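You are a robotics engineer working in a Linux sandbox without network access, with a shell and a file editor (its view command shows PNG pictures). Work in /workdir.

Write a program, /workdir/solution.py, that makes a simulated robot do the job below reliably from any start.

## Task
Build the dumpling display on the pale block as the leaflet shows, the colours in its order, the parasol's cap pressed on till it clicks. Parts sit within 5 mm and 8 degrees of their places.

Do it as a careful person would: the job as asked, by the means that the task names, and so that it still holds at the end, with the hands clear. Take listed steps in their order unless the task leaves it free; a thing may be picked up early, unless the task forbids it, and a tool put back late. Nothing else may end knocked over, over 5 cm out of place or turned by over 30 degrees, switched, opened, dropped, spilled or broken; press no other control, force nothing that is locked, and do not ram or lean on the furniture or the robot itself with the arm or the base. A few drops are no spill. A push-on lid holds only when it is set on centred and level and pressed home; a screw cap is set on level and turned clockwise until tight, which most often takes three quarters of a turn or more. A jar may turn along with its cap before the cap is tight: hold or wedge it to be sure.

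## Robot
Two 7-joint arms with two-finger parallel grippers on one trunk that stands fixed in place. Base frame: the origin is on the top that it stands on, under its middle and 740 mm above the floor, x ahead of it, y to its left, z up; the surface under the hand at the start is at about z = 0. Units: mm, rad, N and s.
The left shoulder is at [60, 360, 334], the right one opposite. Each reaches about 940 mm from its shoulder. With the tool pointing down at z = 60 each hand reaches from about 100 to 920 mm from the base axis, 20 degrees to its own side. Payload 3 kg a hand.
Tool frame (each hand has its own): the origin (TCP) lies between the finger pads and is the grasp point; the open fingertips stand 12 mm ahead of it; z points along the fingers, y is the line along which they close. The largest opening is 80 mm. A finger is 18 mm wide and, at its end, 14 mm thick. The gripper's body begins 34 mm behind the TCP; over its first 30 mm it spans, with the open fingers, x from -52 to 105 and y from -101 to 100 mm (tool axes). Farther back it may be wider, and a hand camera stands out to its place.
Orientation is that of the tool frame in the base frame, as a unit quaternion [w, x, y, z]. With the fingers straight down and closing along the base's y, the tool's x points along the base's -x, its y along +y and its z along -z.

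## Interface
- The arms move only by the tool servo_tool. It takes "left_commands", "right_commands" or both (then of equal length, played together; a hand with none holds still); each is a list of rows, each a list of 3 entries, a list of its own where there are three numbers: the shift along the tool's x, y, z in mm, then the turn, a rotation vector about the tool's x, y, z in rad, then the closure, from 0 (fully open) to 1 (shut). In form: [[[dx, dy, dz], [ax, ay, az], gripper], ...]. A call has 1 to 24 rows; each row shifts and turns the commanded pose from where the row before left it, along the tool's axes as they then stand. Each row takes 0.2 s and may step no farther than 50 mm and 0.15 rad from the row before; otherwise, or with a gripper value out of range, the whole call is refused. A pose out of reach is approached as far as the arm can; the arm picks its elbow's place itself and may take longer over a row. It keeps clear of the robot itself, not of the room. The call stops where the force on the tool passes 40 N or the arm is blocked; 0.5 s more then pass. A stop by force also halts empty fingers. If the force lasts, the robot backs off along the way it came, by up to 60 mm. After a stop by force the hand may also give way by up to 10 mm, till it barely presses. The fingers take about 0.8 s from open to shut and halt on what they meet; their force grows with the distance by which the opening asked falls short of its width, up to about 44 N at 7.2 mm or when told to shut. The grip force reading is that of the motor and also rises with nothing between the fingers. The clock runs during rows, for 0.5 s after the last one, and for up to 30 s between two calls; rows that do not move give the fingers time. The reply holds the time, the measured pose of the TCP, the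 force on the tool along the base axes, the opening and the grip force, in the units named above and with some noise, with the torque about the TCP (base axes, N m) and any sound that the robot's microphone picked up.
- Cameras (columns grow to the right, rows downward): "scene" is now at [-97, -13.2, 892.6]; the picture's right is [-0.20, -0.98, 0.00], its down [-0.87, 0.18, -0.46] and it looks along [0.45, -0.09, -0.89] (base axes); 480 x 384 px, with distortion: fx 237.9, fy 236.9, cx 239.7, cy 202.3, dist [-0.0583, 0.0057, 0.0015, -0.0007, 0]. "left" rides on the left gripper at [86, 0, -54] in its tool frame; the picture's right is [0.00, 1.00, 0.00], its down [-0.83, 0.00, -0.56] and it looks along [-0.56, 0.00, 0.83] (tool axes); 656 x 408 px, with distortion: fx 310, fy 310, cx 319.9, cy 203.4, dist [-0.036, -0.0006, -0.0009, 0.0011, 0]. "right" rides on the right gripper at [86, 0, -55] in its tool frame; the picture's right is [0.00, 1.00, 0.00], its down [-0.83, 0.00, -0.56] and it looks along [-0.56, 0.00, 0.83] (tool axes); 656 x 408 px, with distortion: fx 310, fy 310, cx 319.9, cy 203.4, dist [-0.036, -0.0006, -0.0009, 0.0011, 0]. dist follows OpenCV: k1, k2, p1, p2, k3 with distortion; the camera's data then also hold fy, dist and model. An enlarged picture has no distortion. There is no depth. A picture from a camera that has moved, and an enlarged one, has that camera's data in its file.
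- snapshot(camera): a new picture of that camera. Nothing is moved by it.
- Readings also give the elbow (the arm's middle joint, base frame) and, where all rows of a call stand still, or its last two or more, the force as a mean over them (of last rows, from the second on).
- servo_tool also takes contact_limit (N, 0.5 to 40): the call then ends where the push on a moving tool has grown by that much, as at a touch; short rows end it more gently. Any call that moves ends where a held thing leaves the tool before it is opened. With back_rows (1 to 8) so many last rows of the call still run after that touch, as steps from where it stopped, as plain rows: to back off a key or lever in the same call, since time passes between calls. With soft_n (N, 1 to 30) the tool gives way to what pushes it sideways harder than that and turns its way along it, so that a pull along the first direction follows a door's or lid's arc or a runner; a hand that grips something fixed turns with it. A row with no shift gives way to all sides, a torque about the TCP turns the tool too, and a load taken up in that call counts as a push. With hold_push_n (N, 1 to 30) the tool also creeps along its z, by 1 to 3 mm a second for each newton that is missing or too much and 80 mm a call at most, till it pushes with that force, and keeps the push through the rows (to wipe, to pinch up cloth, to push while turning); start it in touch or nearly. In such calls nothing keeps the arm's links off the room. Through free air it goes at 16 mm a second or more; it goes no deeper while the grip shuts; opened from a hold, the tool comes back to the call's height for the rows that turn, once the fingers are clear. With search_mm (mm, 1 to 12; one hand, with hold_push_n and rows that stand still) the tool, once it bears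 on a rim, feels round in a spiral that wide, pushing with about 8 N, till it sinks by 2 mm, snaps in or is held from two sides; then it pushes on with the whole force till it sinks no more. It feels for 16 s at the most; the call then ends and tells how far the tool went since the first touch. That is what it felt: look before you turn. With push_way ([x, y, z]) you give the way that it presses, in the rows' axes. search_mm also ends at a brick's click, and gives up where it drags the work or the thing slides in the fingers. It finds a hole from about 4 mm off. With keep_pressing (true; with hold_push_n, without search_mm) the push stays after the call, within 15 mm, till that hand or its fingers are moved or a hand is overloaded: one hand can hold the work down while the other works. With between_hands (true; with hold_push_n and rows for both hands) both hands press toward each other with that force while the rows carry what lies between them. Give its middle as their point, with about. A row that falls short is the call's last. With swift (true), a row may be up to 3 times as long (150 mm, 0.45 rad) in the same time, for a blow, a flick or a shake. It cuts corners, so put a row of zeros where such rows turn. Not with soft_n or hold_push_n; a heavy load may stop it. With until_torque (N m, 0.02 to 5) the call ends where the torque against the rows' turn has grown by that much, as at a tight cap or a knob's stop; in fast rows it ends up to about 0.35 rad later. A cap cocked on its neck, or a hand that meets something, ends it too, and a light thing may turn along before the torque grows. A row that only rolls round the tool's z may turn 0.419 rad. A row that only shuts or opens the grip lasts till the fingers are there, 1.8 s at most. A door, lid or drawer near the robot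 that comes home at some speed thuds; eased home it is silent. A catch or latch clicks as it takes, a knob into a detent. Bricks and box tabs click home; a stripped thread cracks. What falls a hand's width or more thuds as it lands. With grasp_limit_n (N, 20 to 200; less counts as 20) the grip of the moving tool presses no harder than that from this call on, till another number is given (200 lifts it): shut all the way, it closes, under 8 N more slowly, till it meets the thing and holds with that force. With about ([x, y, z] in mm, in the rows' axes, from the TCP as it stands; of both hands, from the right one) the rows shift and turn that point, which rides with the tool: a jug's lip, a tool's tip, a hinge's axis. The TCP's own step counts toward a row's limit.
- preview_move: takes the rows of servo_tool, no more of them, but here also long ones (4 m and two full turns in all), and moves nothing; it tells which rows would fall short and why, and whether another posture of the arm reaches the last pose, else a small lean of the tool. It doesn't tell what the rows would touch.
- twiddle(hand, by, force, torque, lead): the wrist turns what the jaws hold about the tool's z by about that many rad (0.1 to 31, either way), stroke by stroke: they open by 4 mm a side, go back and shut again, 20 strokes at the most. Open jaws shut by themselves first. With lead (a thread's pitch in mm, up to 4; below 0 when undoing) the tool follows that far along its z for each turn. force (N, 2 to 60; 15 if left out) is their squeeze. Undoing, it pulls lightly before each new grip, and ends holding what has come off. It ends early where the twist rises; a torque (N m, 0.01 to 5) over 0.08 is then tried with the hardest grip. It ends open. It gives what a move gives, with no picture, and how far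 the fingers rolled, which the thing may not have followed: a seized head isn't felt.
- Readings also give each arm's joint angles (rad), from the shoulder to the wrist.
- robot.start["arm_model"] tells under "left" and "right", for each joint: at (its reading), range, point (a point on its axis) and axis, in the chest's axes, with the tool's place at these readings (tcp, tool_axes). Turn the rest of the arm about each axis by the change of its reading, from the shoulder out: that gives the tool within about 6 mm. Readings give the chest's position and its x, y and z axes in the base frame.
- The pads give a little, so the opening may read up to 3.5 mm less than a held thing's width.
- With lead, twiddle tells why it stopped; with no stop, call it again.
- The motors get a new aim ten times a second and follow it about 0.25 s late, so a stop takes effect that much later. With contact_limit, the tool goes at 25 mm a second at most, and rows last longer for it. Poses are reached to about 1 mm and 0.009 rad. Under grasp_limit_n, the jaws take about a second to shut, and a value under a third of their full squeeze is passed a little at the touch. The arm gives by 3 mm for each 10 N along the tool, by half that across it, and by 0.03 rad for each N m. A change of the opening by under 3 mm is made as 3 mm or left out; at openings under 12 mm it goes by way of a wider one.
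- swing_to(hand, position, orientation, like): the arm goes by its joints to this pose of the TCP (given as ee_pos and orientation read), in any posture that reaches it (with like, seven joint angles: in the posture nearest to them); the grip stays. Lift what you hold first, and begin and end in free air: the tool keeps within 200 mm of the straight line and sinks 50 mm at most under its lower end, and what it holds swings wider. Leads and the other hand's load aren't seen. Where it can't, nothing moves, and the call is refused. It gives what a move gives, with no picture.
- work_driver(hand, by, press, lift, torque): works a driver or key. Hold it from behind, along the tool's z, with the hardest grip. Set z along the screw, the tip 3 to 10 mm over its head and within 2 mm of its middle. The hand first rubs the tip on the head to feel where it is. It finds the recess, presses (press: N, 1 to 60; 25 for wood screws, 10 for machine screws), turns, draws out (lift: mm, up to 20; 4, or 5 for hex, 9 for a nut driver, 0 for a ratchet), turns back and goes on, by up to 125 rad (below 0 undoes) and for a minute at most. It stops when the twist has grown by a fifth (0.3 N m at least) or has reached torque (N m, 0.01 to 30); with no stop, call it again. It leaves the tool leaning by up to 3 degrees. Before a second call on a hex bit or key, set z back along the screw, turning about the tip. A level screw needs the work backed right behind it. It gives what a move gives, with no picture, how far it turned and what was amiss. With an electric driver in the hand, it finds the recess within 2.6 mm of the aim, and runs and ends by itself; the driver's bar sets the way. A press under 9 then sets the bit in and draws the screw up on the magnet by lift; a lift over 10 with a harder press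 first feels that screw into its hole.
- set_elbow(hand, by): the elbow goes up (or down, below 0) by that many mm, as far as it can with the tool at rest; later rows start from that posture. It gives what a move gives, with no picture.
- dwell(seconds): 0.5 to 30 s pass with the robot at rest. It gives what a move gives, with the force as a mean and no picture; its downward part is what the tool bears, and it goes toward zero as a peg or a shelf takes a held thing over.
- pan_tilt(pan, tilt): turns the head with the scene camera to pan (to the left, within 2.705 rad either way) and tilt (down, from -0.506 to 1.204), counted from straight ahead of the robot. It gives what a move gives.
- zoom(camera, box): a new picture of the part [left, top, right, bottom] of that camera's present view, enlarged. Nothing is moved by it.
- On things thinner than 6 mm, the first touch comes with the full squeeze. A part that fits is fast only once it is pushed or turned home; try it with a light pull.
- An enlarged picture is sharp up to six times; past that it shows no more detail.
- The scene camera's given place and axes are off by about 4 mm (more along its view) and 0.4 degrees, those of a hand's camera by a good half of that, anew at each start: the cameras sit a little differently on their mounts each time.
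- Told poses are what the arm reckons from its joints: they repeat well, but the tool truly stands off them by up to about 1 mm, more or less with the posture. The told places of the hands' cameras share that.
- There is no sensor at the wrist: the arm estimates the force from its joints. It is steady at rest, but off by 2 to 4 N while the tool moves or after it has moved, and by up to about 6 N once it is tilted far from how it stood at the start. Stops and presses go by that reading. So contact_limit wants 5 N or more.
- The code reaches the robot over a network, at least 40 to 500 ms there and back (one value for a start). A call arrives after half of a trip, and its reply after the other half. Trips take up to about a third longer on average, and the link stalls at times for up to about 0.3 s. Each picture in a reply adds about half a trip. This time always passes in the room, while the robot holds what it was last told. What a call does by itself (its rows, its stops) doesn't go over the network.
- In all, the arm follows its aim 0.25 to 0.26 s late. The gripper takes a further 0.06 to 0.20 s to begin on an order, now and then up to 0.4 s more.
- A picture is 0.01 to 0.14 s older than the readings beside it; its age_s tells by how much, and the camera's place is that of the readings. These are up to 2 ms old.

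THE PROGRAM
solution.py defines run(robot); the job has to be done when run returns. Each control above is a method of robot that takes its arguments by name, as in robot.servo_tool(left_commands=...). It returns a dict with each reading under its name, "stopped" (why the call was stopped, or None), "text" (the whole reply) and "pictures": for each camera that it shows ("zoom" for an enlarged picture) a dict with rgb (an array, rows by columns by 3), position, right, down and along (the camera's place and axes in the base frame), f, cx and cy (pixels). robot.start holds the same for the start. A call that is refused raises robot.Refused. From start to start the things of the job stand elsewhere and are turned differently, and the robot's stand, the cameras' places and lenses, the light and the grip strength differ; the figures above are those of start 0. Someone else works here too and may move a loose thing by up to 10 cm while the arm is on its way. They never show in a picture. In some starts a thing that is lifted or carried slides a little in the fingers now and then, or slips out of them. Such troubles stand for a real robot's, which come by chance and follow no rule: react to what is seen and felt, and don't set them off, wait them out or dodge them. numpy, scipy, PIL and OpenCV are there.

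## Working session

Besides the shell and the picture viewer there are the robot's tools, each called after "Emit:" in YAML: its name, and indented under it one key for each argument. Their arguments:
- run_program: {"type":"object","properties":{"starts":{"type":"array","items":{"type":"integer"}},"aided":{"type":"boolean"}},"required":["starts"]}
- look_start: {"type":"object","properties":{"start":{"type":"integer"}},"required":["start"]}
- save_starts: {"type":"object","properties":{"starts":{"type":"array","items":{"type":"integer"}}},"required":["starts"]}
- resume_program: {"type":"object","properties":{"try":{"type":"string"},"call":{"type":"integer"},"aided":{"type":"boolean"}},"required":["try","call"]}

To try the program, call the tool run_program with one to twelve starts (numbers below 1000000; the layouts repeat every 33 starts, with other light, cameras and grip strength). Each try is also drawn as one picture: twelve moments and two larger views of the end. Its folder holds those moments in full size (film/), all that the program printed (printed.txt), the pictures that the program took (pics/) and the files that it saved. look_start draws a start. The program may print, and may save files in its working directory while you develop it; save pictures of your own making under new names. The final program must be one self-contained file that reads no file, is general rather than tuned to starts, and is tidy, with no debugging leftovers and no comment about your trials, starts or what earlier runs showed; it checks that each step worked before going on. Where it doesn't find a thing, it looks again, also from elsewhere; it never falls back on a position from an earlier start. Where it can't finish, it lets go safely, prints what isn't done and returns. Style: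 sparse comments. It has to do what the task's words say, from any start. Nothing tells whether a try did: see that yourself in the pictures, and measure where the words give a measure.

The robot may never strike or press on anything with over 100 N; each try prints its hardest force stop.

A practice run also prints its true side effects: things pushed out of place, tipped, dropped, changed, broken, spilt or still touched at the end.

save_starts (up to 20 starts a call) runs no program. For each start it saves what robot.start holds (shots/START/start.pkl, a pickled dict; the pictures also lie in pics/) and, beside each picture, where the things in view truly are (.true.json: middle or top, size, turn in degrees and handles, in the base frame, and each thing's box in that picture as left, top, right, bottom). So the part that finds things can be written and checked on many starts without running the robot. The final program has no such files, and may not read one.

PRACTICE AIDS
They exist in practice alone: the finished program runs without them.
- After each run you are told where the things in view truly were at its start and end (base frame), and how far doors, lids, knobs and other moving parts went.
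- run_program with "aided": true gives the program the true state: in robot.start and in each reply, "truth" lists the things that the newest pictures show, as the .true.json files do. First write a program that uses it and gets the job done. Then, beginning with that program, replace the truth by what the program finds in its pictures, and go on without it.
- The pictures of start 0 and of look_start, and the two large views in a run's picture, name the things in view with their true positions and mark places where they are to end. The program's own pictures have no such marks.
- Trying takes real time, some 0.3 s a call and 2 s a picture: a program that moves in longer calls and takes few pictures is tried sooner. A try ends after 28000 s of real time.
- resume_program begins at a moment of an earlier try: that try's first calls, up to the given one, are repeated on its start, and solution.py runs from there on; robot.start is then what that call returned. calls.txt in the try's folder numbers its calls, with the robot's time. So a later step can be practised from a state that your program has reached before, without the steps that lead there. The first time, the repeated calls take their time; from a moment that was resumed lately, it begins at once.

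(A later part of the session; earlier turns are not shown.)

```bash
cd /workdir; cat dev/src/a_geom.py dev/src/b_parts.py dev/src/c_arm.py
```

```text
"""Builds the dumpling display: sticks, dumplings, sign, pole, canopy and cap.

Lengths are in mm. Poses are 4 x 4 matrices in the base frame unless named otherwise.
"""
import contextlib
import functools
import itertools

import cv2
import numpy as np
from numpy.linalg import inv, norm
from scipy.sparse.csgraph import dijkstra
from scipy.spatial import ConvexHull
from scipy.spatial.distance import cdist
from scipy.spatial.transform import Rotation

X, Y, Z = np.eye(3)
HERE = np.eye(4)


class Trouble(Exception):
    """A step did not work."""


class Awkward(Trouble):
    """A step has to be planned anew, though all is where it is thought to be."""


class Hopeless(Exception):
    """The job cannot go on."""


# ---------------------------------------------------------------- geometry

def unit(v):
    return v / np.maximum(norm(v, axis=-1, keepdims=True), 1e-9)


def pose(position=(0, 0, 0), rotvec=(0, 0, 0)):
    position, rotvec = np.broadcast_arrays(np.array(position, float), np.array(rotvec, float))
    T = np.zeros(position.shape[:-1] + (4, 4))
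    T[..., :3, :3] = Rotation.from_rotvec(rotvec.copy()).as_matrix()
    T[..., :3, 3] = position
    T[..., 3, 3] = 1
    return T


def shift(x=0, y=0, z=0):
    return pose((x, y, z))


def spin(axis, degrees):
    return pose(rotvec=axis * np.radians(degrees))


def turns(step):
    return np.array([spin(Z, yaw) for yaw in range(0, 360, step)])


def spot(T):
    return T[..., :3, 3]


def rotvec_of(T):
    return Rotation.from_matrix(T[..., :3, :3]).as_rotvec()


def angle(a, b):
    return np.degrees(np.arccos(np.clip((unit(a) * unit(b)).sum(-1), -1, 1)))


def apply(T, points):
    origin = T[..., None, :3, 3] if T.ndim > 2 else spot(T)
    return np.asarray(points, float) @ np.swapaxes(T[..., :3, :3], -1, -2) + origin


def near(A, B, distance, degrees):
    return norm(spot(A) - spot(B)) < distance and norm(rotvec_of(inv(A) @ B)) < np.radians(degrees)


def blend(A, B, share):
    step = inv(A) @ B
    return A @ pose(np.multiply.outer(share, spot(step)), np.multiply.outer(share, rotvec_of(step)))


def tool_pose(position, yaw=0, lean=0):
    """Fingers down, camera toward the robot; a lean above 0 lowers the camera."""
    return pose(position) @ spin(Z, yaw) @ spin(Y, 180 - lean)


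def box(T, width, depth, low, high):
    return T @ shift(z=(low + high) / 2), np.array([width, depth, high - low]) / 2


def drum(T, radius, low, high):
    return T @ shift(z=(low + high) / 2), np.array([radius, (high - low) / 2])


def balls(low, high, radius):
    """Balls (x, y, z, radius) that fill a box."""
    axes = [np.linspace(a + radius, b - radius, int(np.ceil((b - a - 2 * radius) / (1.5 * radius))) + 1)
            for a, b in zip(low, high)]
    return np.array([[*centre, radius] for centre in itertools.product(*axes)])


def carry(T, spheres):
    centres = apply(T, spheres[:, :3])
    return np.concatenate([centres, np.broadcast_to(spheres[:, 3:], centres.shape[:-1] + (1,))], -1)


ROOMY = 30.0


def clearance(spheres, solids):
    """The least gap, up to ROOMY, between each set of spheres and the boxes and drums."""
    flat = spheres.reshape(-1, 4)
    centres, radii = flat[:, :3].T.copy(), flat[:, 3].copy()
    least = np.full(len(flat), ROOMY)
    poses = np.array([T for T, _ in solids])
    extents = (np.abs(poses[:, :3, :3]) @ np.array([half[[0, -2, -1], None] for _, half in solids]))[..., 0] + ROOMY
    lows, highs = spot(poses) - extents, spot(poses) + extents
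    for k in np.flatnonzero(((lows < (centres + radii).max(1)) & (highs > (centres - radii).min(1))).all(1)):
        T, half = solids[k]
        close = np.flatnonzero(centres[2] - radii < highs[k, 2])
        d = np.abs(T[:3, :3].T @ (centres[:, close] - T[:3, 3:]))
        if len(half) == 2:
            d = np.stack([np.hypot(d[0], d[1]), d[2]])
        d -= half[:, None]
        gap = np.sqrt((np.maximum(d, 0) ** 2).sum(0)) + np.minimum(d.max(0), 0) - radii[close]
        least[close] = np.minimum(least[close], gap)
    return least.reshape(spheres.shape[:-1]).min(-1)
# ---------------------------------------------------------------- the kit

def ring(radius, z, count=32):
    turn = np.linspace(0, 2 * np.pi, count, endpoint=False)
    return np.stack([radius * np.cos(turn), radius * np.sin(turn), np.full(count, z)], 1)


def rectangle(width, depth, z, x=0):
    return np.array([[-1, -1, 0], [1, -1, 0], [1, 1, 0], [-1, 1, 0]]) * [width / 2, depth / 2, 0] + [x, 0, z]


class Figure:
    """What there is to see of a thing: convex hulls, and flat marks with the way that they face."""

    def __init__(self, hulls, marks):
        self.hulls, self.marks = hulls, marks
        self.planes = [np.unique(ConvexHull(hull).equations.round(5), axis=0) for hull in hulls]

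    def hides(self, points, eye):
        hidden = np.zeros(len(points), bool)
        for planes in self.planes:
            out = points @ planes[:, :3].T + planes[:, 3] + .4
            rise = (eye - points) @ planes[:, :3].T + 1e-9
            hidden |= np.where(rise < 0, -out / rise, 0).max(1) < np.where(rise > 0, -out / rise, 1).min(1)
        return hidden


def group(*members):
    """Shapes at poses, seen as one figure."""
    return Figure([apply(T, hull) for shape, T in members for hull in shape.hulls],
                  [(apply(T, mark), T[:3, :3] @ facing) for shape, T in members for mark, facing in shape.marks])


class Shape(Figure):
    """Convex pieces along z, each a list of (half width, z) and a thickness, or None if round."""

    def __init__(self, *pieces, marks=(), silhouette=True, solids=None):
        self.pieces = pieces
        self.length = max(profile[-1][1] for profile, _ in pieces)
        self.reversal = shift(z=self.length) @ spin(Y, 180)
        self.corners = [np.vstack([ring(r, z) if depth is None else rectangle(2 * r, depth, z) for r, z in profile])
                        for profile, depth in pieces]
        super().__init__(self.corners if silhouette else [], marks)
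        self.solids = solids or [drum(HERE, r, low, high) if depth is None else box(HERE, 2 * r, depth, low, high)
                                 for r, depth, low, high in self.layers()]
        points = np.vstack([ring(r, low, int(r / 3) + 3) if depth is None else rectangle(2 * r, depth, low)
                            for r, depth, low, _ in self.layers(20)])
        self.spheres = np.c_[points, np.ones(len(points))]

    def layers(self, height=np.inf):
        for profile, depth in self.pieces:
            r, z = np.transpose(profile)
            cuts = np.linspace(z[0], z[-1], int(max(abs(r[-1] - r[0]) / 11, (z[-1] - z[0]) / height)) + 2)
            for low, high in zip(cuts, cuts[1:]):
                yield np.interp(np.linspace(low, high, 9), z, r).max(), depth, low, high


DECK = 32
STICK_SLOTS = [shift(x, 0, 10) for x in (-88, -33, 22, 77)]
SIGN_SLOT = shift(-144.4, 0, 18)
POLE_HOLE = shift(151, 18, 10)
RACK_STICKS = [shift(x, -30, 10) @ spin(X, 1.4) for x in (-65, -20, 25, 70)]
RACK_SIGN = shift(-45, 32.6, 18)
RACK_POLE = shift(47, 32.6, 10)
SHOULDER, COLLAR, HUB_FOOT, CAP_SEAT, TRAY_FLOOR = 57.5, 152, 16, 174.5, 4
ROWS = [("green", "brown", "green", "brown"), ("white", "yellow", "white", "yellow"), ("pink", "green", "pink", "green")]

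STICK = Shape(([(5.5, 0), (5.5, 58)], 4), ([(2, 58), (2, 143), (.8, 150)], None), marks=[(rectangle(11, 4, 58), Z)])
DUMPLING = Shape(([(15.9 * np.cos(t), 13.5 + 15.9 * np.sin(t)) for t in np.linspace(-1.014, 1.014, 11)], None),
                 marks=[(ring(4.4, 27), Z), (ring(4.4, 0), -Z)])
SIGN = Shape(([(20, 0), (20, 78), (.2, 90)], 6),
             marks=[(rectangle(0, 6, 78, 20 * side)[1:3], unit(X * side + Z / 2)) for side in (1, -1)])
POLE = Shape(([(3.9, 0), (3.9, 148)], None), ([(7.5, 148), (7.5, COLLAR)], None),
             ([(2.95, COLLAR), (2.95, 182.5), (1.6, 184)], None))
CANOPY = Shape(([(52, 0), (52.8, 1), (8, 20)], None), ([(8.3, 19), (8.3, 37), (7.3, 38)], None),
               marks=[(ring(3.5, 38), Z)])
CAP = Shape(([(8, 0), (8, 15), (4, 20)], None), marks=[(ring(4, 20), Z), (ring(4.4, 0), -Z)])
BLOCK = Shape(([(180, 0), (180, DECK)], 96), silhouette=False, marks=[(mark, Z) for mark in [
    rectangle(360, 96, DECK), rectangle(40.6, 6.6, DECK - 1.6, SIGN_SLOT[0, 3]), ring(4.3, DECK - 11.6) + spot(POLE_HOLE),
    *[rectangle(11.6, 4.6, DECK - 1.6, slot[0, 3]) for slot in STICK_SLOTS]]])
RACK = Shape(([(90, 0), (90, DECK)], 110), silhouette=False, marks=[(mark, Z) for mark in [
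    rectangle(180, 110, DECK), *[rectangle(14.8, 7.8, DECK) + spot(slot) * [1, 1, 0] for slot in RACK_STICKS]]])
TRAY = Shape(([(99, 0), (99, 12)], 262), marks=[(rectangle(198, 262, 10), Z)], silhouette=False, solids=[
    box(HERE, 198, 262, 0, TRAY_FLOOR), *[box(shift(x), 9, 262, 0, 12) for x in (-94.5, 94.5)],
    *[box(shift(0, y), 198, 9, 0, 12) for y in (-126.5, 126.5)]])
PAGE = np.array([[-96.5, -210, 0], [-96.5, 210, 0], [45, 210, 265], [45, -210, 265]])
LEAFLET = Shape(([(97, 0), (97, 1)], 420), marks=[(PAGE, unit(Z - 2 * X))], silhouette=False, solids=[
    box(shift(-96.5) @ spin(Y, 28.1), 6, 424, 0, 303), box(shift(96) @ spin(Y, -11), 6, 424, 0, 272)])
FIXTURES = {"block": BLOCK, "leaflet": LEAFLET, "tray": TRAY, "rack": RACK}


class Grasp:
    """A tool pose in a part's frame, the width between the pads (plus any slack), and how much it is to be avoided."""
    sink, makeshift = 0, False

    def __init__(self, tool, width, bias, slack=0):
        self.tool, self.width, self.bias, self.slack = tool, width, bias, slack
        self.opening = width + slack + (20 if width < 10 else 12)

    def withdrawn(self, goal, distance):
        return shift(z=distance) @ goal


class Pinch(Grasp):
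    """A fingertip grasp, this far along a part that lies on the ground; for a thin one the fingers sink right down.

    A makeshift one only serves to lay the part elsewhere.
    """

    def __init__(self, rest, along, yaw, lean, width, sink=0, makeshift=False, slack=0):
        self.sink, self.makeshift = sink, makeshift or yaw % 90 > 0
        foot = inv(rest) @ pose(apply(rest, Z * along) * [1, 1, 0])
        tool = tool_pose((-7 * np.sin(np.radians(lean)), 0, max(reach(lean), heel(lean)) + 2), 0, lean)
        super().__init__(foot @ spin(Z, yaw) @ tool, width, 4 + abs(lean) / 20 + 7 * self.makeshift, slack)

    def withdrawn(self, goal, distance):
        return goal @ shift(z=-distance)


class Kind:
    """A sort of part: its tint against the table's, its grasps, and the turn that leaves it as it is.

    It can be laid down in its rests; after a fall it may also be found in the odd ones.
    """

    def __init__(self, name, shape, tint, grasps, turn, rests, odd_rests=()):
        self.name, self.shape, self.tint, self.grasps = name, shape, tint, grasps
        self.turns, self.rests, self.odd_rests = turns(turn), rests, odd_rests


def resting(shape, height, step, tilt=90, roll=0):
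    """Poses on level ground, with the middle at this height, turned in steps."""
    return list(shift(z=height) @ turns(step) @ spin(X, tilt) @ spin(Z, roll) @ shift(z=-shape.length / 2))


def reach(lean):
    """How far the fingertips' lowest corner lies below the TCP."""
    return 12 * np.cos(np.radians(lean)) + 9 * abs(np.sin(np.radians(lean)))


def heel(lean):
    """How far the gripper's body reaches below the TCP, on the side away from the camera."""
    return -52.3 * np.sin(np.radians(lean)) - 45.4 * np.cos(np.radians(lean))


def blindness(lean):
    """Leant this far, the fingers hide a thin part's foot from the hand camera."""
    return 14 * (lean < -30)


LEANS = [0, *[side * lean for lean in (15, 30, 45, 60, 75, 90) for side in (1, -1)]]
FLATS = np.arange(0, 180, 22.5)  # gripped between two flats of its shaft, a stick twists
PINCHES = list(itertools.product((90, 270), (15, 0, -15, -30, -40, -50)))
FALLEN_STICK, FALLEN_SIGN, FALLEN_CAP = resting(STICK, 2, 6), resting(SIGN, 3, 10), resting(CAP, 8, 30)
FALLEN_POLE = resting(POLE, 6.1, 6, tilt=88.6)
STICKS = Kind("stick", STICK, (-.02, -.08, .05), [
    Grasp(tool_pose((0, 0, 128), yaw, lean), 4, abs(lean) / 12 + blindness(lean) + .3 * (yaw != 90))
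    for yaw in FLATS for lean in LEANS] + [
    Pinch(FALLEN_STICK[0], along, yaw, lean, 4 if along > SHOULDER else 11, 2.5, makeshift=along < 128)
    for along in (128, 100, 75, 45, 15) for yaw, lean in PINCHES], 180, FALLEN_STICK)
SIGNS = Kind("sign", SIGN, (-.38, .75, -.9), [
    Grasp(tool_pose((x, 0, z), yaw, lean), 6, abs(lean) / 25 + blindness(lean) / 2 + abs(x) / 20 + (z - 66) / 2.5)
    for yaw in (0, 180) for lean in (*LEANS, 22) for x in (-8, 0, 8, 13) for z in (66, 74, 80)] + [
    Grasp(tool_pose((0, 0, 66), yaw, lean), 40, abs(lean) / 25 + 2) for yaw in (90, 270) for lean in LEANS] + [
    Pinch(FALLEN_SIGN[0], along, yaw + askew, lean, 40, 2, makeshift=along < 66, slack=.56 * abs(askew))
    for along in (66, 40, 15) for askew in (0, -30, 30) for yaw, lean in PINCHES],
    360, FALLEN_SIGN, resting(SIGN, 20, 10, roll=90) + resting(SIGN, 45, 10, tilt=0)[:18])
POLES = Kind("pole", POLE, (-.05, .15, -1.3), [
    Grasp(tool_pose((0, 0, 168), 0, lean), 6, abs(lean) / 12 + blindness(lean)) for lean in LEANS] + [
    Pinch(FALLEN_POLE[0], 168, yaw, lean, 6) for yaw, lean in PINCHES] + [
    Pinch(FALLEN_POLE[0], along, yaw, lean, 7.8, 1, makeshift=True)
    for along in (130, 95, 55, 15) for yaw, lean in PINCHES], 15, FALLEN_POLE)
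CANOPIES = Kind("canopy", CANOPY, (.95, .16, -.8), [
    Grasp(tool_pose((0, 0, 21.5 + reach(lean)), 0, lean), 16.6, abs(lean) / 12) for lean in LEANS[:7]], 15, [HERE])
CAPS = Kind("cap", CAP, (.13, -.65, -.45), [
    Grasp(tool_pose((0, 0, 2 + reach(lean)), 0, lean), 16, abs(lean) / 90) for lean in LEANS[:7]] + [
    Grasp(tool_pose((np.sign(lean) * (6 - reach(90 - abs(lean))), 0, 14), 0, lean), 16, abs(lean) / 90)
    for lean in LEANS[5:]] + [
    Pinch(FALLEN_CAP[0], 10, yaw, lean, (16, 18, 21, 22, 22, 22, 20)[abs(yaw % 180 - 90) // 15])
    for yaw in range(0, 360, 15) for lean in (22, 0, -15, -30, -40, -50, -54)], 15, FALLEN_CAP, [HERE])
DUMPLINGS = {colour: Kind(colour + " dumpling", DUMPLING, tint, [
    Grasp(tool_pose((0, 0, 13.5), 0, lean) @ shift(z=-back), 31, abs(lean) / 12 + back / 8)
    for lean in LEANS for back in (4, 7.5)] + [
    Grasp(tool_pose((0, 0, 13.5), yaw, lean) @ shift(z=-7.5), 31, 12)
    for yaw in (0, 5, 10) for lean in (22, 30, -37, -45, -52)],
    15, [HERE], [rest for tilt in (41, 61, 80) for rest in resting(DUMPLING, 15.6, 20, tilt)])
    for colour, tint in [("green", (-.44, -.35, .28)), ("brown", (.24, .13, -.45)), ("white", (-.23, .3, .57)),
                         ("yellow", (-.08, -.65, .38)), ("pink", (.15, .43, .15))]}
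# ---------------------------------------------------------------- arms

HAND = np.vstack([
    balls((-21, -101, -52), (21, 101, -34), 9), balls((-24, -103, -100), (24, 103, -50), 24),
    balls((-52, -18, -88), (-32, 18, -45), 10), balls((-53, -18, -53), (-45, 18, -45), 4),
    balls((-28, -103, -152), (28, 103, -96), 28),
    [[88, 0, -56, 21], [64, 0, -70, 11], [48, 0, -77, 11], [32, 0, -85, 11]],
    [[0, 0, -122, 46], [0, 0, -160, 46]]])
PALM = np.array([[0, y, -40, 51] for y in range(-50, 51, 25)])  # what the robot keeps away from its own foot
FINGER = np.array([[-2.5, 7, 5, 7], [2.5, 7, 5, 7], [-2.5, 8, -4, 7.5], [2.5, 8, -4, 7.5],
                   [0, 13, -15, 9.5], [0, 17, -27, 10.5], [-7, 7, 10, 2.8], [7, 7, 10, 2.8]])


def hand_spheres(opening):
    finger = FINGER + [0, opening / 2, 0, 0]
    return np.vstack([HAND, finger, finger * [1, -1, 1, 1]])


class Arm:
    """One arm: its model, its readings and its moves."""

    def __init__(self, robot, side):
        self.robot, self.side = robot, side
        model = robot.start["arm_model"][side]
        chest = pose(robot.start["chest position"])
        chest[:3, :3] = np.transpose(robot.start["chest axes"])
        self.home = np.array(model["at"])
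        self.low, self.high = np.transpose(model["range"])
        self.low[5] = 0  # bent back, the hand comes too near the forearm
        self.points = apply(chest, model["point"])
        self.axes = unit(np.array(model["axis"]) @ chest[:3, :3].T)
        self.skews = np.cross(np.eye(3), self.axes[:, None])
        self.tool = chest @ pose(model["tcp"], Rotation.from_matrix(np.transpose(model["tool_axes"])).as_rotvec())
        self.shoulder = self.points[1]
        self.bodies = self.link_spheres()
        self.foot = np.array([[*(self.shoulder + X * 28 - Z * down), 56] for down in (160, 200, 240)])
        self.mount = np.zeros(6)
        self.closure = 0.0
        self.trail = []
        self.held = self.grasp = self.in_hand = self.parked = self.table_tint = None
        self.heard_click = False
        self.read(robot.start)

    def link_spheres(self):
        p, a = self.points, self.axes
        forearm = a[4] * ((p[4] - p[3]) @ a[4])
        across = [-1, 0, 1]
        spheres = {
            0: [[*(p[1] - Z * down), 60] for down in (60, 110, 160)] + [[*(p[1] + a[1] * 68 * s), 60] for s in across],
            2: [[*(p[1] + (p[2] - p[1]) * s), 62] for s in (.3, .5, .7, .85)]
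            + [[*(p[3] + a[3] * 55 * s), 60] for s in across],
            4: [[*(p[4] - forearm * s), 60] for s in (.85, .7, .55, .4)]
            + [[*(p[4] - forearm * s + a[5] * 70 * t), 56] for s in (0, .2) for t in across],
            5: [[*(p[6] + unit(p[6] - spot(self.tool)) * up), 48] for up in (75, 105, 140)]}
        return {link: np.array(rows) for link, rows in spheres.items()}

    def links(self, q):
        turn = (q - self.home)[..., None, None]
        R = np.eye(3) + np.sin(turn) * self.skews + (1 - np.cos(turn)) * (self.skews @ self.skews)
        T = np.zeros(q.shape + (4, 4))
        T[..., :3, :3] = R
        T[..., :3, 3] = self.points - (R @ self.points[..., None])[..., 0]
        T[..., 3, 3] = 1
        for j in range(1, 7):
            T[..., j, :, :] = T[..., j - 1, :, :] @ T[..., j, :, :]
        return T

    def tcp(self, q):
        return self.links(q)[..., 6, :, :] @ self.tool

    def spheres(self, q, links=(0, 2, 4, 5)):
        T = self.links(q)
        return np.concatenate([carry(T[..., j, :, :], self.bodies[j]) for j in links], -2)

    def solve(self, goals, q, steps):
        """Least joint motion from the postures q to the goals; also tells which got there."""
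        for _ in range(steps):
            T = self.links(q)
            tool = T[:, 6] @ self.tool
            axes = (T[..., :3, :3] @ self.axes[..., None])[..., 0]
            points = (T[..., :3, :3] @ self.points[..., None])[..., 0] + spot(T)
            J = np.concatenate([np.cross(axes, spot(tool)[:, None] - points) / 300, axes], -1)
            error = np.hstack([(spot(goals) - spot(tool)) / 300, rotvec_of(goals @ inv(tool))])
            step = (J @ np.linalg.solve(J.transpose(0, 2, 1) @ J + 1e-3 * np.eye(6), error[..., None]))[..., 0]
            q = np.clip(q + step / np.maximum(1, 2 * np.abs(step).max(1, keepdims=True)), self.low, self.high)
        return q, norm(error, axis=1) < 3e-3

    def slack(self, q):
        return np.minimum(q - self.low, self.high - q).min(-1)

    def seeds(self, goals):
        """Postures to solve from: elbow up or swung to a side, wrist turned various ways."""
        wrist = spot(goals) - 200 * goals[:, :3, 2] - self.shoulder
        bearing = np.arctan2(wrist[:, 1], wrist[:, 0]) * np.sign(self.axes[0, 2])
        styles = [[0, 0, 0, 2.2, 0, 1, roll] for roll in (-2.4, -.8, .8)]
        styles += [[s * .6, .3, -s * .6, 2.2, s * t, 1.2, roll] for s in (-1, 1) for t in (-1, 1) for roll in (-2, .4)]
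        return np.array(styles) + bearing[:, None, None] * np.eye(7)[0]

    def read(self, reply):
        w, x, y, z = reply[self.side + "_orientation"]
        self.pose = pose(reply[self.side + "_ee_pos"], Rotation.from_quat([x, y, z, w]).as_rotvec())
        self.q = np.array(reply[self.side + "_joint angles"])
        self.width = reply[self.side + "_gripper_width"]
        self.load = -reply[self.side + "_contact_force"][2]
        self.heard_click |= any(sound in str(reply.get("heard")) for sound in ("snap", "click"))
        return reply

    def servo(self, rows, **options):
        rows = [[list(map(float, step)), list(map(float, turn)), closure] for step, turn, closure in rows]
        return self.read(self.robot.servo_tool(**{self.side + "_commands": rows}, **options))

    def slide(self, *goals, step=45, **options):
        """Goes straight through the goals; tells whether it was stopped on the way."""
        path = [self.pose]
        for goal in goals:
            way = inv(path[-1]) @ goal
            count = int(max(norm(spot(way)) / step, norm(rotvec_of(way)) / .13)) + 1
            path += list(blend(path[-1], goal, np.arange(1, count + 1) / count))
        steps = inv(path[:-1]) @ np.array(path[1:])
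        rows = list(zip(spot(steps), rotvec_of(steps), itertools.repeat(self.closure)))
        return any(self.servo(rows[i:i + 24], **options)["stopped"] for i in range(0, len(rows), 24))

    def settle(self, goal, point, within):
        """Brings a point of the tool frame over where the goal has it, always from one side, as the joints stick."""
        aim = goal
        for _ in range(4):
            aside = unit(np.cross(Z, spot(goal) - self.shoulder)) * 3 + Z * 6
            self.slide(pose(aside) @ aim, aim, step=20)
            miss = (apply(goal, point) - apply(self.pose, point)) * [1, 1, 0]
            if norm(miss) < within:
                break
            aim = pose(miss) @ self.pose

    def open(self, *widths):
        closures = np.clip(1 - np.array(widths) / 80, 0, 1).tolist()
        if closures != [self.closure]:
            self.closure = closures[-1]
            self.servo([(np.zeros(3), np.zeros(3), closure) for closure in closures])

    def let_go(self):
        """Opens by a little at first, so that what is left standing can't be flicked over."""
        self.open(*[self.grasp.width + 3.8] * 3, self.grasp.opening)
        self.held = None

    def hand(self, opening=None):
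        """Spheres, in the tool frame, for the hand and what it holds."""
        load = carry(self.in_hand, self.held.shape.spheres) if self.held else np.zeros((0, 4))
        return np.vstack([hand_spheres(self.width if opening is None else opening), load])

    def outline(self, q):
        return np.vstack([self.spheres(q), self.foot[1:] + [-24, 0, -15, 20], carry(self.tcp(q), hand_spheres(60))])

    def swing_call(self, q, goal):
        x, y, z, w = Rotation.from_matrix(goal[:3, :3]).as_quat().tolist()
        return self.read(self.robot.swing_to(hand=self.side, position=spot(goal).tolist(),
                                             orientation=[w, x, y, z], like=q.tolist()))

    def swing(self, q, goal=None):
        """Goes by the joints to the posture q, in two halves if need be; tells whether the robot allowed it."""
        goal, origin = self.tcp(q) if goal is None else goal, (self.q, self.pose)
        try:
            stopped = self.swing_call(q, goal)["stopped"]
        except self.robot.Refused:
            return np.abs(q - self.q).max() > 1.2 and self.swing((self.q + q) / 2) and self.swing(q, goal)
        if stopped:
            with contextlib.suppress(self.robot.Refused):
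                self.swing_call(*origin)
            raise Trouble(f"the {self.side} arm was stopped on its way")
        self.trail.append(origin[0])
        return True
```

```bash
cd /workdir; cat dev/src/d_plan.py dev/src/e_vision.py
```

```text
# ---------------------------------------------------------------- planning

DICE = np.random.default_rng(0)


def crowding(gap):
    return 12 * (1 - np.clip(gap, 0, ROOMY) / ROOMY) ** 6 + np.where(gap > 0, 0, np.inf)


def robot_clearance(arm, q, hand, solids, other):
    """Gaps at the postures q: of the arm to the room, and of arm and hand to the robot."""
    links = arm.spheres(q, (2, 4, 5))
    outer = np.concatenate([arm.spheres(q, (4, 5)), carry(arm.tcp(q), np.vstack([hand, PALM]))], 1)
    own = np.concatenate([arm.spheres(q, (0,)), np.tile(arm.foot, (len(q), 1, 1))], 1)
    to_own = norm(outer[:, :, None, :3] - own[:, None, :, :3], axis=-1) - outer[:, :, None, 3] - own[:, None, :, 3]
    moving = np.concatenate([links, outer[:, :-len(PALM)]], 1)
    to_other = cdist(moving[..., :3].reshape(-1, 3), other[:, :3]) - other[:, 3]
    to_other = to_other.min(1).reshape(moving.shape[:2]) - moving[..., 3]
    return clearance(links, solids), np.minimum(to_own.min((1, 2)) - 10, to_other.min(1) - 27)


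def tightness(routes, opening, solids, beside_fingers):
    """How crowded the hand is along each route of tool poses."""
    body, fingers = np.split(hand_spheres(opening), [len(HAND)])
    return (crowding(clearance(carry(routes, body), solids).min(1))
            + crowding(2.5 * clearance(carry(routes, fingers), beside_fingers).min(1)) / 2)


def rate(arm, routes, rough, solids, other):
    """Cost of each straight route of the tool, and the posture for its outer end.

    A route lists tool poses from the work outward. Only those with a low rough cost are solved for.
    """
    cost = np.full(len(routes), np.inf)
    postures = np.zeros((len(routes), 7))
    order = [i for i in np.argsort(rough) if np.isfinite(rough[i])]
    for batch in (order[i:i + 60] for i in range(0, len(order), 60)):
        if rough[batch[0]] > cost.min() + 2:
            break
        seeds = arm.seeds(routes[batch, 0])
        owner = np.repeat(batch, seeds.shape[1])
        q = seeds.reshape(-1, 7)
        worst = np.zeros(len(q))
        for k in range(routes.shape[1]):
            before = q
            q, reached = arm.solve(routes[owner, k], q, 6 if k else 16)
            keep = reached & (arm.slack(q) > .06) & (q[:, 3] > .8) & ((k == 0) | (norm(q - before, axis=1) < .7))
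            q, owner, worst = q[keep], owner[keep], worst[keep]
            if not len(q):
                break
            strain = 4 * np.maximum(0, 1 - arm.slack(q) / .3) ** 2 + 3 * np.maximum(0, 1.3 - q[:, 3])
            to_room, to_robot = robot_clearance(arm, q, HAND, solids, other)
            strain += 8 * np.maximum(0, 1 - to_robot / 42) + crowding(to_robot)
            worst = np.maximum(worst, crowding(to_room) + strain)
        total = rough[owner] + worst + .3 * np.abs(q - arm.q).max(1) + .5 * np.abs(q[:, 2]) + .2 * np.abs(q[:, 4])
        for i in np.argsort(-total):
            cost[owner[i]], postures[owner[i]] = total[i], q[i]
    return cost, postures


def least_gap(arm, q, hand, solids, other):
    return np.min([clearance(carry(arm.tcp(q), hand), solids), *robot_clearance(arm, q, hand, solids, other)], 0)


def swing_is_clear(arm, a, b, hand, solids, other):
    """Whether all keeps 20 mm away on the way from the posture a to b, less only near a tight end."""
    q = np.linspace(a, b, int(np.abs(b - a).sum() * 25) + 3)
    path, gap = spot(arm.tcp(q)), least_gap(arm, q, hand, solids, other)
    run = np.r_[0, np.cumsum(norm(np.diff(path, axis=0), axis=1))]
    first, last = min(gap[0], .8 * gap[0]), .8 * max(gap[-1], 2)
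    need = np.minimum(20, np.minimum(first + .08 * run, last + .08 * (run[-1] - run)) - 1)
    bulge = norm(path - np.linspace(path[0], path[-1], len(q)), axis=1).max()
    return (gap >= need).all() and bulge < 170 and path[:, 2].min() > min(path[0, 2], path[-1, 2]) - 40


def stops_between(arm, ends):
    """Postures to stop at between two others: over each of them, half way and higher, and scattered around."""
    tools, level = arm.tcp(ends), [1, 1, 0]
    tries = []
    for q, T in zip(ends, tools):
        inward = unit(340 * X - spot(T) * level)
        tries += [(pose(up * (Z + inward * share)) @ T, q) for up in (50, 110, 190, 280) for share in (0, .5)]
        tries += [(pose(up * (Z + DICE.normal(size=3) * level / 3)) @ T @ pose(rotvec=DICE.normal(size=3) * up / 900),
                   q + DICE.normal(size=7) * up / 900) for up in np.linspace(25, 260, 24)]
    for share, height, reach in itertools.product((.25, .5, .75), (320, 450, 580), (270, 360, 450)):
        q = ends[0] + share * (ends[1] - ends[0])
        T = arm.tcp(q)
        T[:3, 3] = arm.shoulder * level + unit((spot(T) - arm.shoulder) * level) * reach + Z * height
        tries.append((T, q))
    q, reached = arm.solve(*map(np.array, zip(*tries)), 12)
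    return q[reached]


def shortest_way(arm, nodes, clear):
    """The shortest chain of clear swings from the first posture to the second, by way of the others."""
    places = spot(arm.tcp(nodes))
    length = cdist(nodes, nodes, "chebyshev") + cdist(places, places) / 1000 + .4
    leg_is_clear = functools.cache(lambda a, b: clear(nodes[a], nodes[b]))
    while True:
        _, previous = dijkstra(length, indices=0, return_predecessors=True)
        if previous[1] < 0:
            return []
        way = [1]
        while way[0]:
            way.insert(0, previous[way[0]])
        blocked = next((leg for leg in zip(way, way[1:]) if not leg_is_clear(*leg)), None)
        if not blocked:
            return list(nodes[way[1:]])
        length[blocked] = 0


def grope(arm, ends, roomy, clear):
    """Grows random chains of swings from both ends till two of them join; gives the stops on that way."""
    trees = [[[q]] for q in ends]
    for side in (0, 1) * 120:
        aims = ends[0] + DICE.uniform() * (ends[1] - ends[0]) + DICE.normal(size=(30, 7)) * .6
        chain = min(trees[side], key=lambda chain: norm(chain[-1] - aims[0]))
        steps, forward = aims - chain[-1], 1 - 2 * side
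        for q in roomy(chain[-1] + steps * np.minimum(1, DICE.uniform(.3, 1.5) / np.abs(steps).max(1))[:, None])[:1]:
            if clear(*[chain[-1], q][::forward]):
                trees[side].append([*chain, q])
                far = min(trees[1 - side], key=lambda chain: norm(chain[-1] - q))
                if clear(*[q, far[-1]][::forward]):
                    return [*chain[1:], q, *far[1:]]
    return []


def find_way(arm, goal, hand, solids, other):
    """Postures to swing through, so as to reach the posture goal without touching anything; none if it can't be."""
    ends = np.array([arm.q, goal])
    need = np.clip(least_gap(arm, ends, hand, solids, other).min() - 6, 9, 22)

    def roomy(q):
        high = spot(arm.tcp(q))[:, 2] > spot(arm.tcp(ends))[:, 2].min()
        return q[high & (arm.slack(q) > .06) & (least_gap(arm, q, hand, solids, other) > need)]

    def clear(a, b):
        return swing_is_clear(arm, a, b, hand, solids, other)

    if clear(*ends):
        return [goal]
    return (shortest_way(arm, np.vstack([ends, *arm.trail[-6:], roomy(stops_between(arm, ends))]), clear)
            or shortest_way(arm, np.vstack([ends, *grope(arm, ends, roomy, clear)]), clear))
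# ---------------------------------------------------------------- vision

CAMERA = shift(85.7, 0, -54.9) @ spin(Y, -34.2) @ spin(Z, 90)
FINGER_PIECES = [np.array(list(itertools.product((-9.5, 9.5), (0, 15), (-8, 11)))),
                 np.array([(x, y, z) for x in (-11.5, 11.5) for y, z in ((7, -8), (17, -8), (14, -27), (28, -27))]),
                 np.array(list(itertools.product((-12, 12), (0, 28), (-36, -26))))]


class View:
    """A picture with its camera, and the fingers that stand in it. A hand's camera is placed by way of the tool."""

    def __init__(self, picture, arm=None):
        self.rgb = np.ascontiguousarray(picture["rgb"], np.uint8)
        self.size = np.array(self.rgb.shape[1::-1])
        axes = np.transpose([picture["right"], picture["down"], picture["along"]])
        self.told = arm.pose @ CAMERA if arm else pose(picture["position"], Rotation.from_matrix(axes).as_rotvec())
        self.focal = np.array([picture["f"], picture.get("fy", picture["f"])], float)
        self.middle = np.array([picture["cx"], picture["cy"]], float)
        self.lens = np.array(picture.get("dist", np.zeros(5)), float)
        self.image = cv2.GaussianBlur(self.rgb.astype(np.float32), (0, 0), .7)
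        self.logs = np.log(self.image + 6)
        self.slopes = {}
        self.grain = max(.06, float(np.median(np.sqrt(self.tensor(0)[..., [0, 2]].sum(2)))))
        self.arm, self.fingers = arm, []
        if arm:
            self.tool = arm.pose
            self.fingers = [apply(arm.pose, (piece + Y * arm.width / 2) * [1, side, 1])
                            for piece in FINGER_PIECES for side in (1, -1)]
        self.place(arm.mount if arm else np.zeros(6))

    def place(self, mount):
        self.camera = self.told @ pose(mount[:3], mount[3:])
        self.eye = spot(self.camera)

    def from_tool(self):
        """Changes over to the tool's frame."""
        back = inv(self.tool)
        self.camera, self.eye = back @ self.camera, apply(back, self.eye)
        self.fingers = [apply(back, piece) for piece in self.fingers]
        return self

    def project(self, points):
        v = (np.asarray(points, float) - self.eye) @ self.camera[:3, :3]
        depth = np.maximum(v[..., 2], 1)
        x, y = v[..., 0] / depth, v[..., 1] / depth
        r = np.minimum(x * x + y * y, 2.5)
        k1, k2, p1, p2, k3 = self.lens
        gain = 1 + r * (k1 + r * (k2 + r * k3))
        bent = [x * gain + 2 * p1 * x * y + p2 * (r + 2 * x * x), y * gain + p1 * (r + 2 * y * y) + 2 * p2 * x * y]
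        return np.clip(np.stack(bent, -1) * self.focal + self.middle, -2e4, 2e4)

    def sample(self, image, uv):
        flat = np.resize(uv.astype(np.float32), (uv.size // 2000 + 1, 1000, 2))
        values = cv2.remap(image, flat, None, cv2.INTER_LINEAR, borderMode=cv2.BORDER_REPLICATE)
        return values.reshape(-1, *image.shape[2:])[:uv.size // 2].reshape(uv.shape[:-1] + image.shape[2:])

    def hull(self, points):
        return cv2.convexHull(self.project(points).astype(np.float32), returnPoints=False)[:, 0]

    def open_parts(self, pieces=(), margin=2):
        """A map that is 1 where neither the fingers nor these convex pieces are in the way."""
        free = np.ones(self.rgb.shape[:2], np.uint8)
        for piece in [*self.fingers, *pieces]:
            if ((piece - self.eye) @ self.camera[:3, 2]).min() > 5:
                cv2.fillConvexPoly(free, self.project(piece)[self.hull(piece)].round().astype(np.int32), 0)
        free[[0, -1]] = free[:, [0, -1]] = 0
        return cv2.erode(free, np.ones((2 * margin + 1,) * 2, np.uint8)).astype(np.float32)

    def tensor(self, blur):
        if blur not in self.slopes:
            image = np.sqrt((cv2.GaussianBlur(self.image, (0, 0), blur) if blur else self.image) + 6)
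            du, dv = (cv2.Sobel(image, cv2.CV_32F, a, 1 - a) * (1 + blur) / 8 for a in (1, 0))
            self.slopes[blur] = np.stack([(du * du).sum(2), (du * dv).sum(2), (dv * dv).sum(2)], -1)
        return self.slopes[blur]

    def edginess(self, uv, normals, blur):
        """From 0 to 1: how clearly an edge with these normals runs through these pixels."""
        a, b, c = np.moveaxis(self.sample(self.tensor(blur), uv), -1, 0)
        u, v = normals[..., 0], normals[..., 1]
        across = np.maximum(a * u * u + 2 * b * u * v + c * v * v, 0)
        strength = np.maximum(np.sqrt(across) - np.sqrt(np.maximum(a + c - across, 0)), 0)
        return strength / (strength + 3 * self.grain)

    def edges(self, uv, normals, reach):
        """The offset of the best edge along each normal, and how far it is to be trusted."""
        offsets = np.arange(-reach - 1, reach + 1.1, .5)
        lines = uv[:, None] + normals[:, None] * offsets[:, None]
        along = normals[:, None, ::-1] * [1, -1]
        profile = sum(self.sample(self.image, lines + along * k) for k in (-1.5, 0, 1.5)) / 3
        slope = norm((profile[:, 2:] - profile[:, :-2]) / (2 * np.sqrt(profile.mean(1, keepdims=True) + 6)), axis=2)
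        before, here, after = slope[:, :-2], slope[:, 1:-1], slope[:, 2:]
        offsets = offsets[2:-2]
        merit = here * ((here >= before) & (here > after))
        pick = np.arange(len(uv)), np.argmax(np.sqrt(merit) * np.exp(-.7 * (offsets / reach) ** 2), 1)
        shifted = (before - after)[pick] / np.minimum((before - 2 * here + after)[pick], -1e-6) / 4
        return offsets[pick[1]] + np.clip(shifted, -.5, .5), merit[pick] ** 2 / (merit[pick] ** 2 + (2 * self.grain) ** 2)


class Outline:
    """Points, in a shape's own frame, on those of its edges that a view shows."""

    def __init__(self, view, figure, T, free, floor=-np.inf):
        self.view = view
        eye = apply(inv(T), view.eye)
        loops = [hull[view.hull(apply(T, hull))] for hull in figure.hulls]
        loops += [mark for mark, facing in figure.marks if unit(eye - mark.mean(0)) @ facing > .15]
        rows = [np.zeros((0, 7))]
        for k, loop in enumerate(loops):
            uv, sides = view.project(apply(T, loop)), np.roll(loop, -1, 0) - loop
            run = np.r_[0, np.cumsum(np.minimum(norm(np.roll(uv, -1, 0) - uv, axis=1), 900))]
            side, share = np.divmod(np.interp(np.arange(1.5, run[-1], max(3, run[-1] / 200)), run, np.arange(len(run))), 1)
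            side = side.astype(int)
            rows.append(np.c_[loop[side] + sides[side] * share[:, None], unit(sides[side]), np.full(len(side), k)])
        rows = np.vstack(rows)
        places = apply(T, rows[:, :3])
        rows = rows[(view.sample(free, view.project(places)) > .5) & (places[:, 2] > floor)]
        rows = rows[~figure.hides(rows[:, :3], eye)]
        self.points, self.outer = rows[:, :3], rows[:, 6] < len(figure.hulls)
        self.pixels = self.seen_at(T)
        self.normals = unit(view.project(apply(T, self.points + .05 * rows[:, 3:6])) - self.pixels)[:, ::-1] * [1, -1]
        sort = (np.arctan2(*self.normals.T) / np.pi * 4).round().astype(int) % 8 + 8 * rows[:, 6].astype(int)
        self.weights = np.bincount(sort, minlength=1)[sort] ** -.5

    def thinned(self, count):
        some = np.linspace(0, len(self.points) - 1, min(count, len(self.points))).astype(int)
        for name in "points", "outer", "pixels", "normals", "weights":
            setattr(self, name, getattr(self, name)[some])
        return self

    def seen_at(self, T):
        return self.view.project(apply(T, self.points))

    def slide(self, T):
        return ((self.seen_at(T) - self.pixels) * self.normals).sum(-1)


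def in_sight(view, figure, T, behind=(), floor=-np.inf, points=55):
    return len(Outline(view, figure, T, view.open_parts(behind), floor).points) > points


def robust_step(slopes, offsets, trust, so_far, reach):
    """Least squares in units of the prior's spread, paying ever less heed to stray edges."""
    step = np.zeros(slopes.shape[1])
    for scale in np.geomspace(reach, max(.6, reach / 4), 5):
        weighted = slopes.T * trust / (1 + ((offsets - slopes @ step) / scale) ** 2) ** 2
        step = np.linalg.solve(weighted @ slopes + np.eye(len(step)), weighted @ offsets - so_far)
    return step


def locate(sights, figure, guess, spread, frame=None, floor=-np.inf):
    """Fits a figure to the edges in views; gives its pose and the share of its outline that was found.

    sights: for each view, the hulls that stand in its way.
    spread: how far the guess may be off (shift, then turn in rad) along the axes of frame.
    """
    frame = guess if frame is None else frame
    spread, local = np.array(spread, float), inv(frame) @ guess
    free = {view: view.open_parts(behind) for view, behind in sights.items()}

    def moved(x):
        return frame @ pose(x[..., :3] * spread[:3], x[..., 3:6] * spread[3:]) @ local

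    def outlines(T):
        lines = [Outline(view, figure, T, free[view], floor) for view in sights]
        return [line for line in lines if len(line.points) >= 8]

    def refine(x):
        x = np.r_[x, 0]
        for reach in (3, 2, 1.5):
            lines = outlines(moved(x))
            if not lines:
                return guess, 0., -1
            offsets, trust = np.hstack([line.view.edges(line.pixels, line.normals, reach) for line in lines])
            nudged = moved(x + .01 * np.eye(7)[:6])
            slopes = np.vstack([np.c_[line.slide(nudged).T * 100, line.outer * .5] for line in lines])
            offsets = offsets - slopes[:, 6] * x[6]
            step = robust_step(slopes, offsets, trust, x, reach)
            x = x + step
        found = trust * np.exp(-.5 * ((offsets - slopes @ step) / .7) ** 2)
        support = np.average(found, weights=np.hstack([line.weights for line in lines]))
        return moved(x), support, support - .004 * x @ x

    lines = [line.thinned(110) for line in outlines(guess)]
    if not lines:
        return guess, 0.
    swing = np.max([norm(line.seen_at(moved(np.eye(6))) - line.pixels, axis=2).mean(1) for line in lines], 0) + 1e-6
    rng = np.random.default_rng(0)
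    tries = rng.normal(size=(2500, 6)) * 1.3 * (spread > 0)
    for blur in (8, 4, 2, 1, 0):
        if blur > max(2, swing.max() / 4):
            continue
        pixels = [line.seen_at(moved(tries)) for line in lines]
        edged = np.hstack([line.view.edginess(uv, line.normals, blur) for line, uv in zip(lines, pixels)])
        merit = np.average(edged, 1, np.hstack([line.weights for line in lines]))
        order = np.argsort(.004 * (tries ** 2).sum(1) - merit)[:200]
        apart = cdist(*[np.hstack(pixels)[order].reshape(len(order), -1)] * 2) > (1.5 + blur) * np.sqrt(edged.shape[1])
        best = [0]
        for i in range(len(order)):
            if len(best) < min(3 + 4 * blur, 11) and apart[i, best].all():
                best.append(i)
        tries = tries[order[best]]
        if blur:
            scatter = np.minimum(.4, .7 * blur / swing) * (spread > 0)
            tries = np.vstack([tries, (tries + rng.normal(size=(90, 1, 6)) * scatter).reshape(-1, 6)])
    return max((refine(x) for x in tries), key=lambda fit: fit[2])[:2]


def calibrate(views, block):
    """Finds how the hand cameras sit on their mounts, and the block, from several views of it."""
    arms = list(dict.fromkeys(view.arm for view in views))
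    spread = np.r_[10, 10, .5, .05, np.tile([3, 3, 3, .005, .005, .005], len(arms))]

    def arrange(x):
        x = x * spread
        for arm, mount in zip(arms, x[4:].reshape(-1, 6)):
            arm.mount = mount
        for view in views:
            view.place(view.arm.mount)
        return block @ pose(x[:3], Z * x[3])

    arrange(np.zeros(len(spread)))
    fits = [locate({view: ()}, BLOCK, block, (8, 8, 3, .004, .004, .015)) for view in views]
    fits = [(view, Outline(view, BLOCK, T, view.open_parts())) for view, (T, support) in zip(views, fits) if support > .4]
    if any(sum(view.arm is arm for view, _ in fits) < 2 for arm in arms):
        raise Trouble("the hand cameras do not see the block")
    x = np.zeros(len(spread))
    for reach in (30, 10, 4, 2, 1.5):
        found = [view.edges(line.pixels, line.normals, 1.5) for view, line in fits]

        def slides(x):
            T = arrange(x)
            return np.concatenate([line.slide(T) for _, line in fits])

        now = slides(x)
        slopes = np.transpose([slides(x + .01 * e) - now for e in np.eye(len(x))]) * 100
        offsets, trust = np.hstack(found)
        x = x + robust_step(slopes, offsets - now, trust * .1, x, reach)
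    return arrange(x)
```

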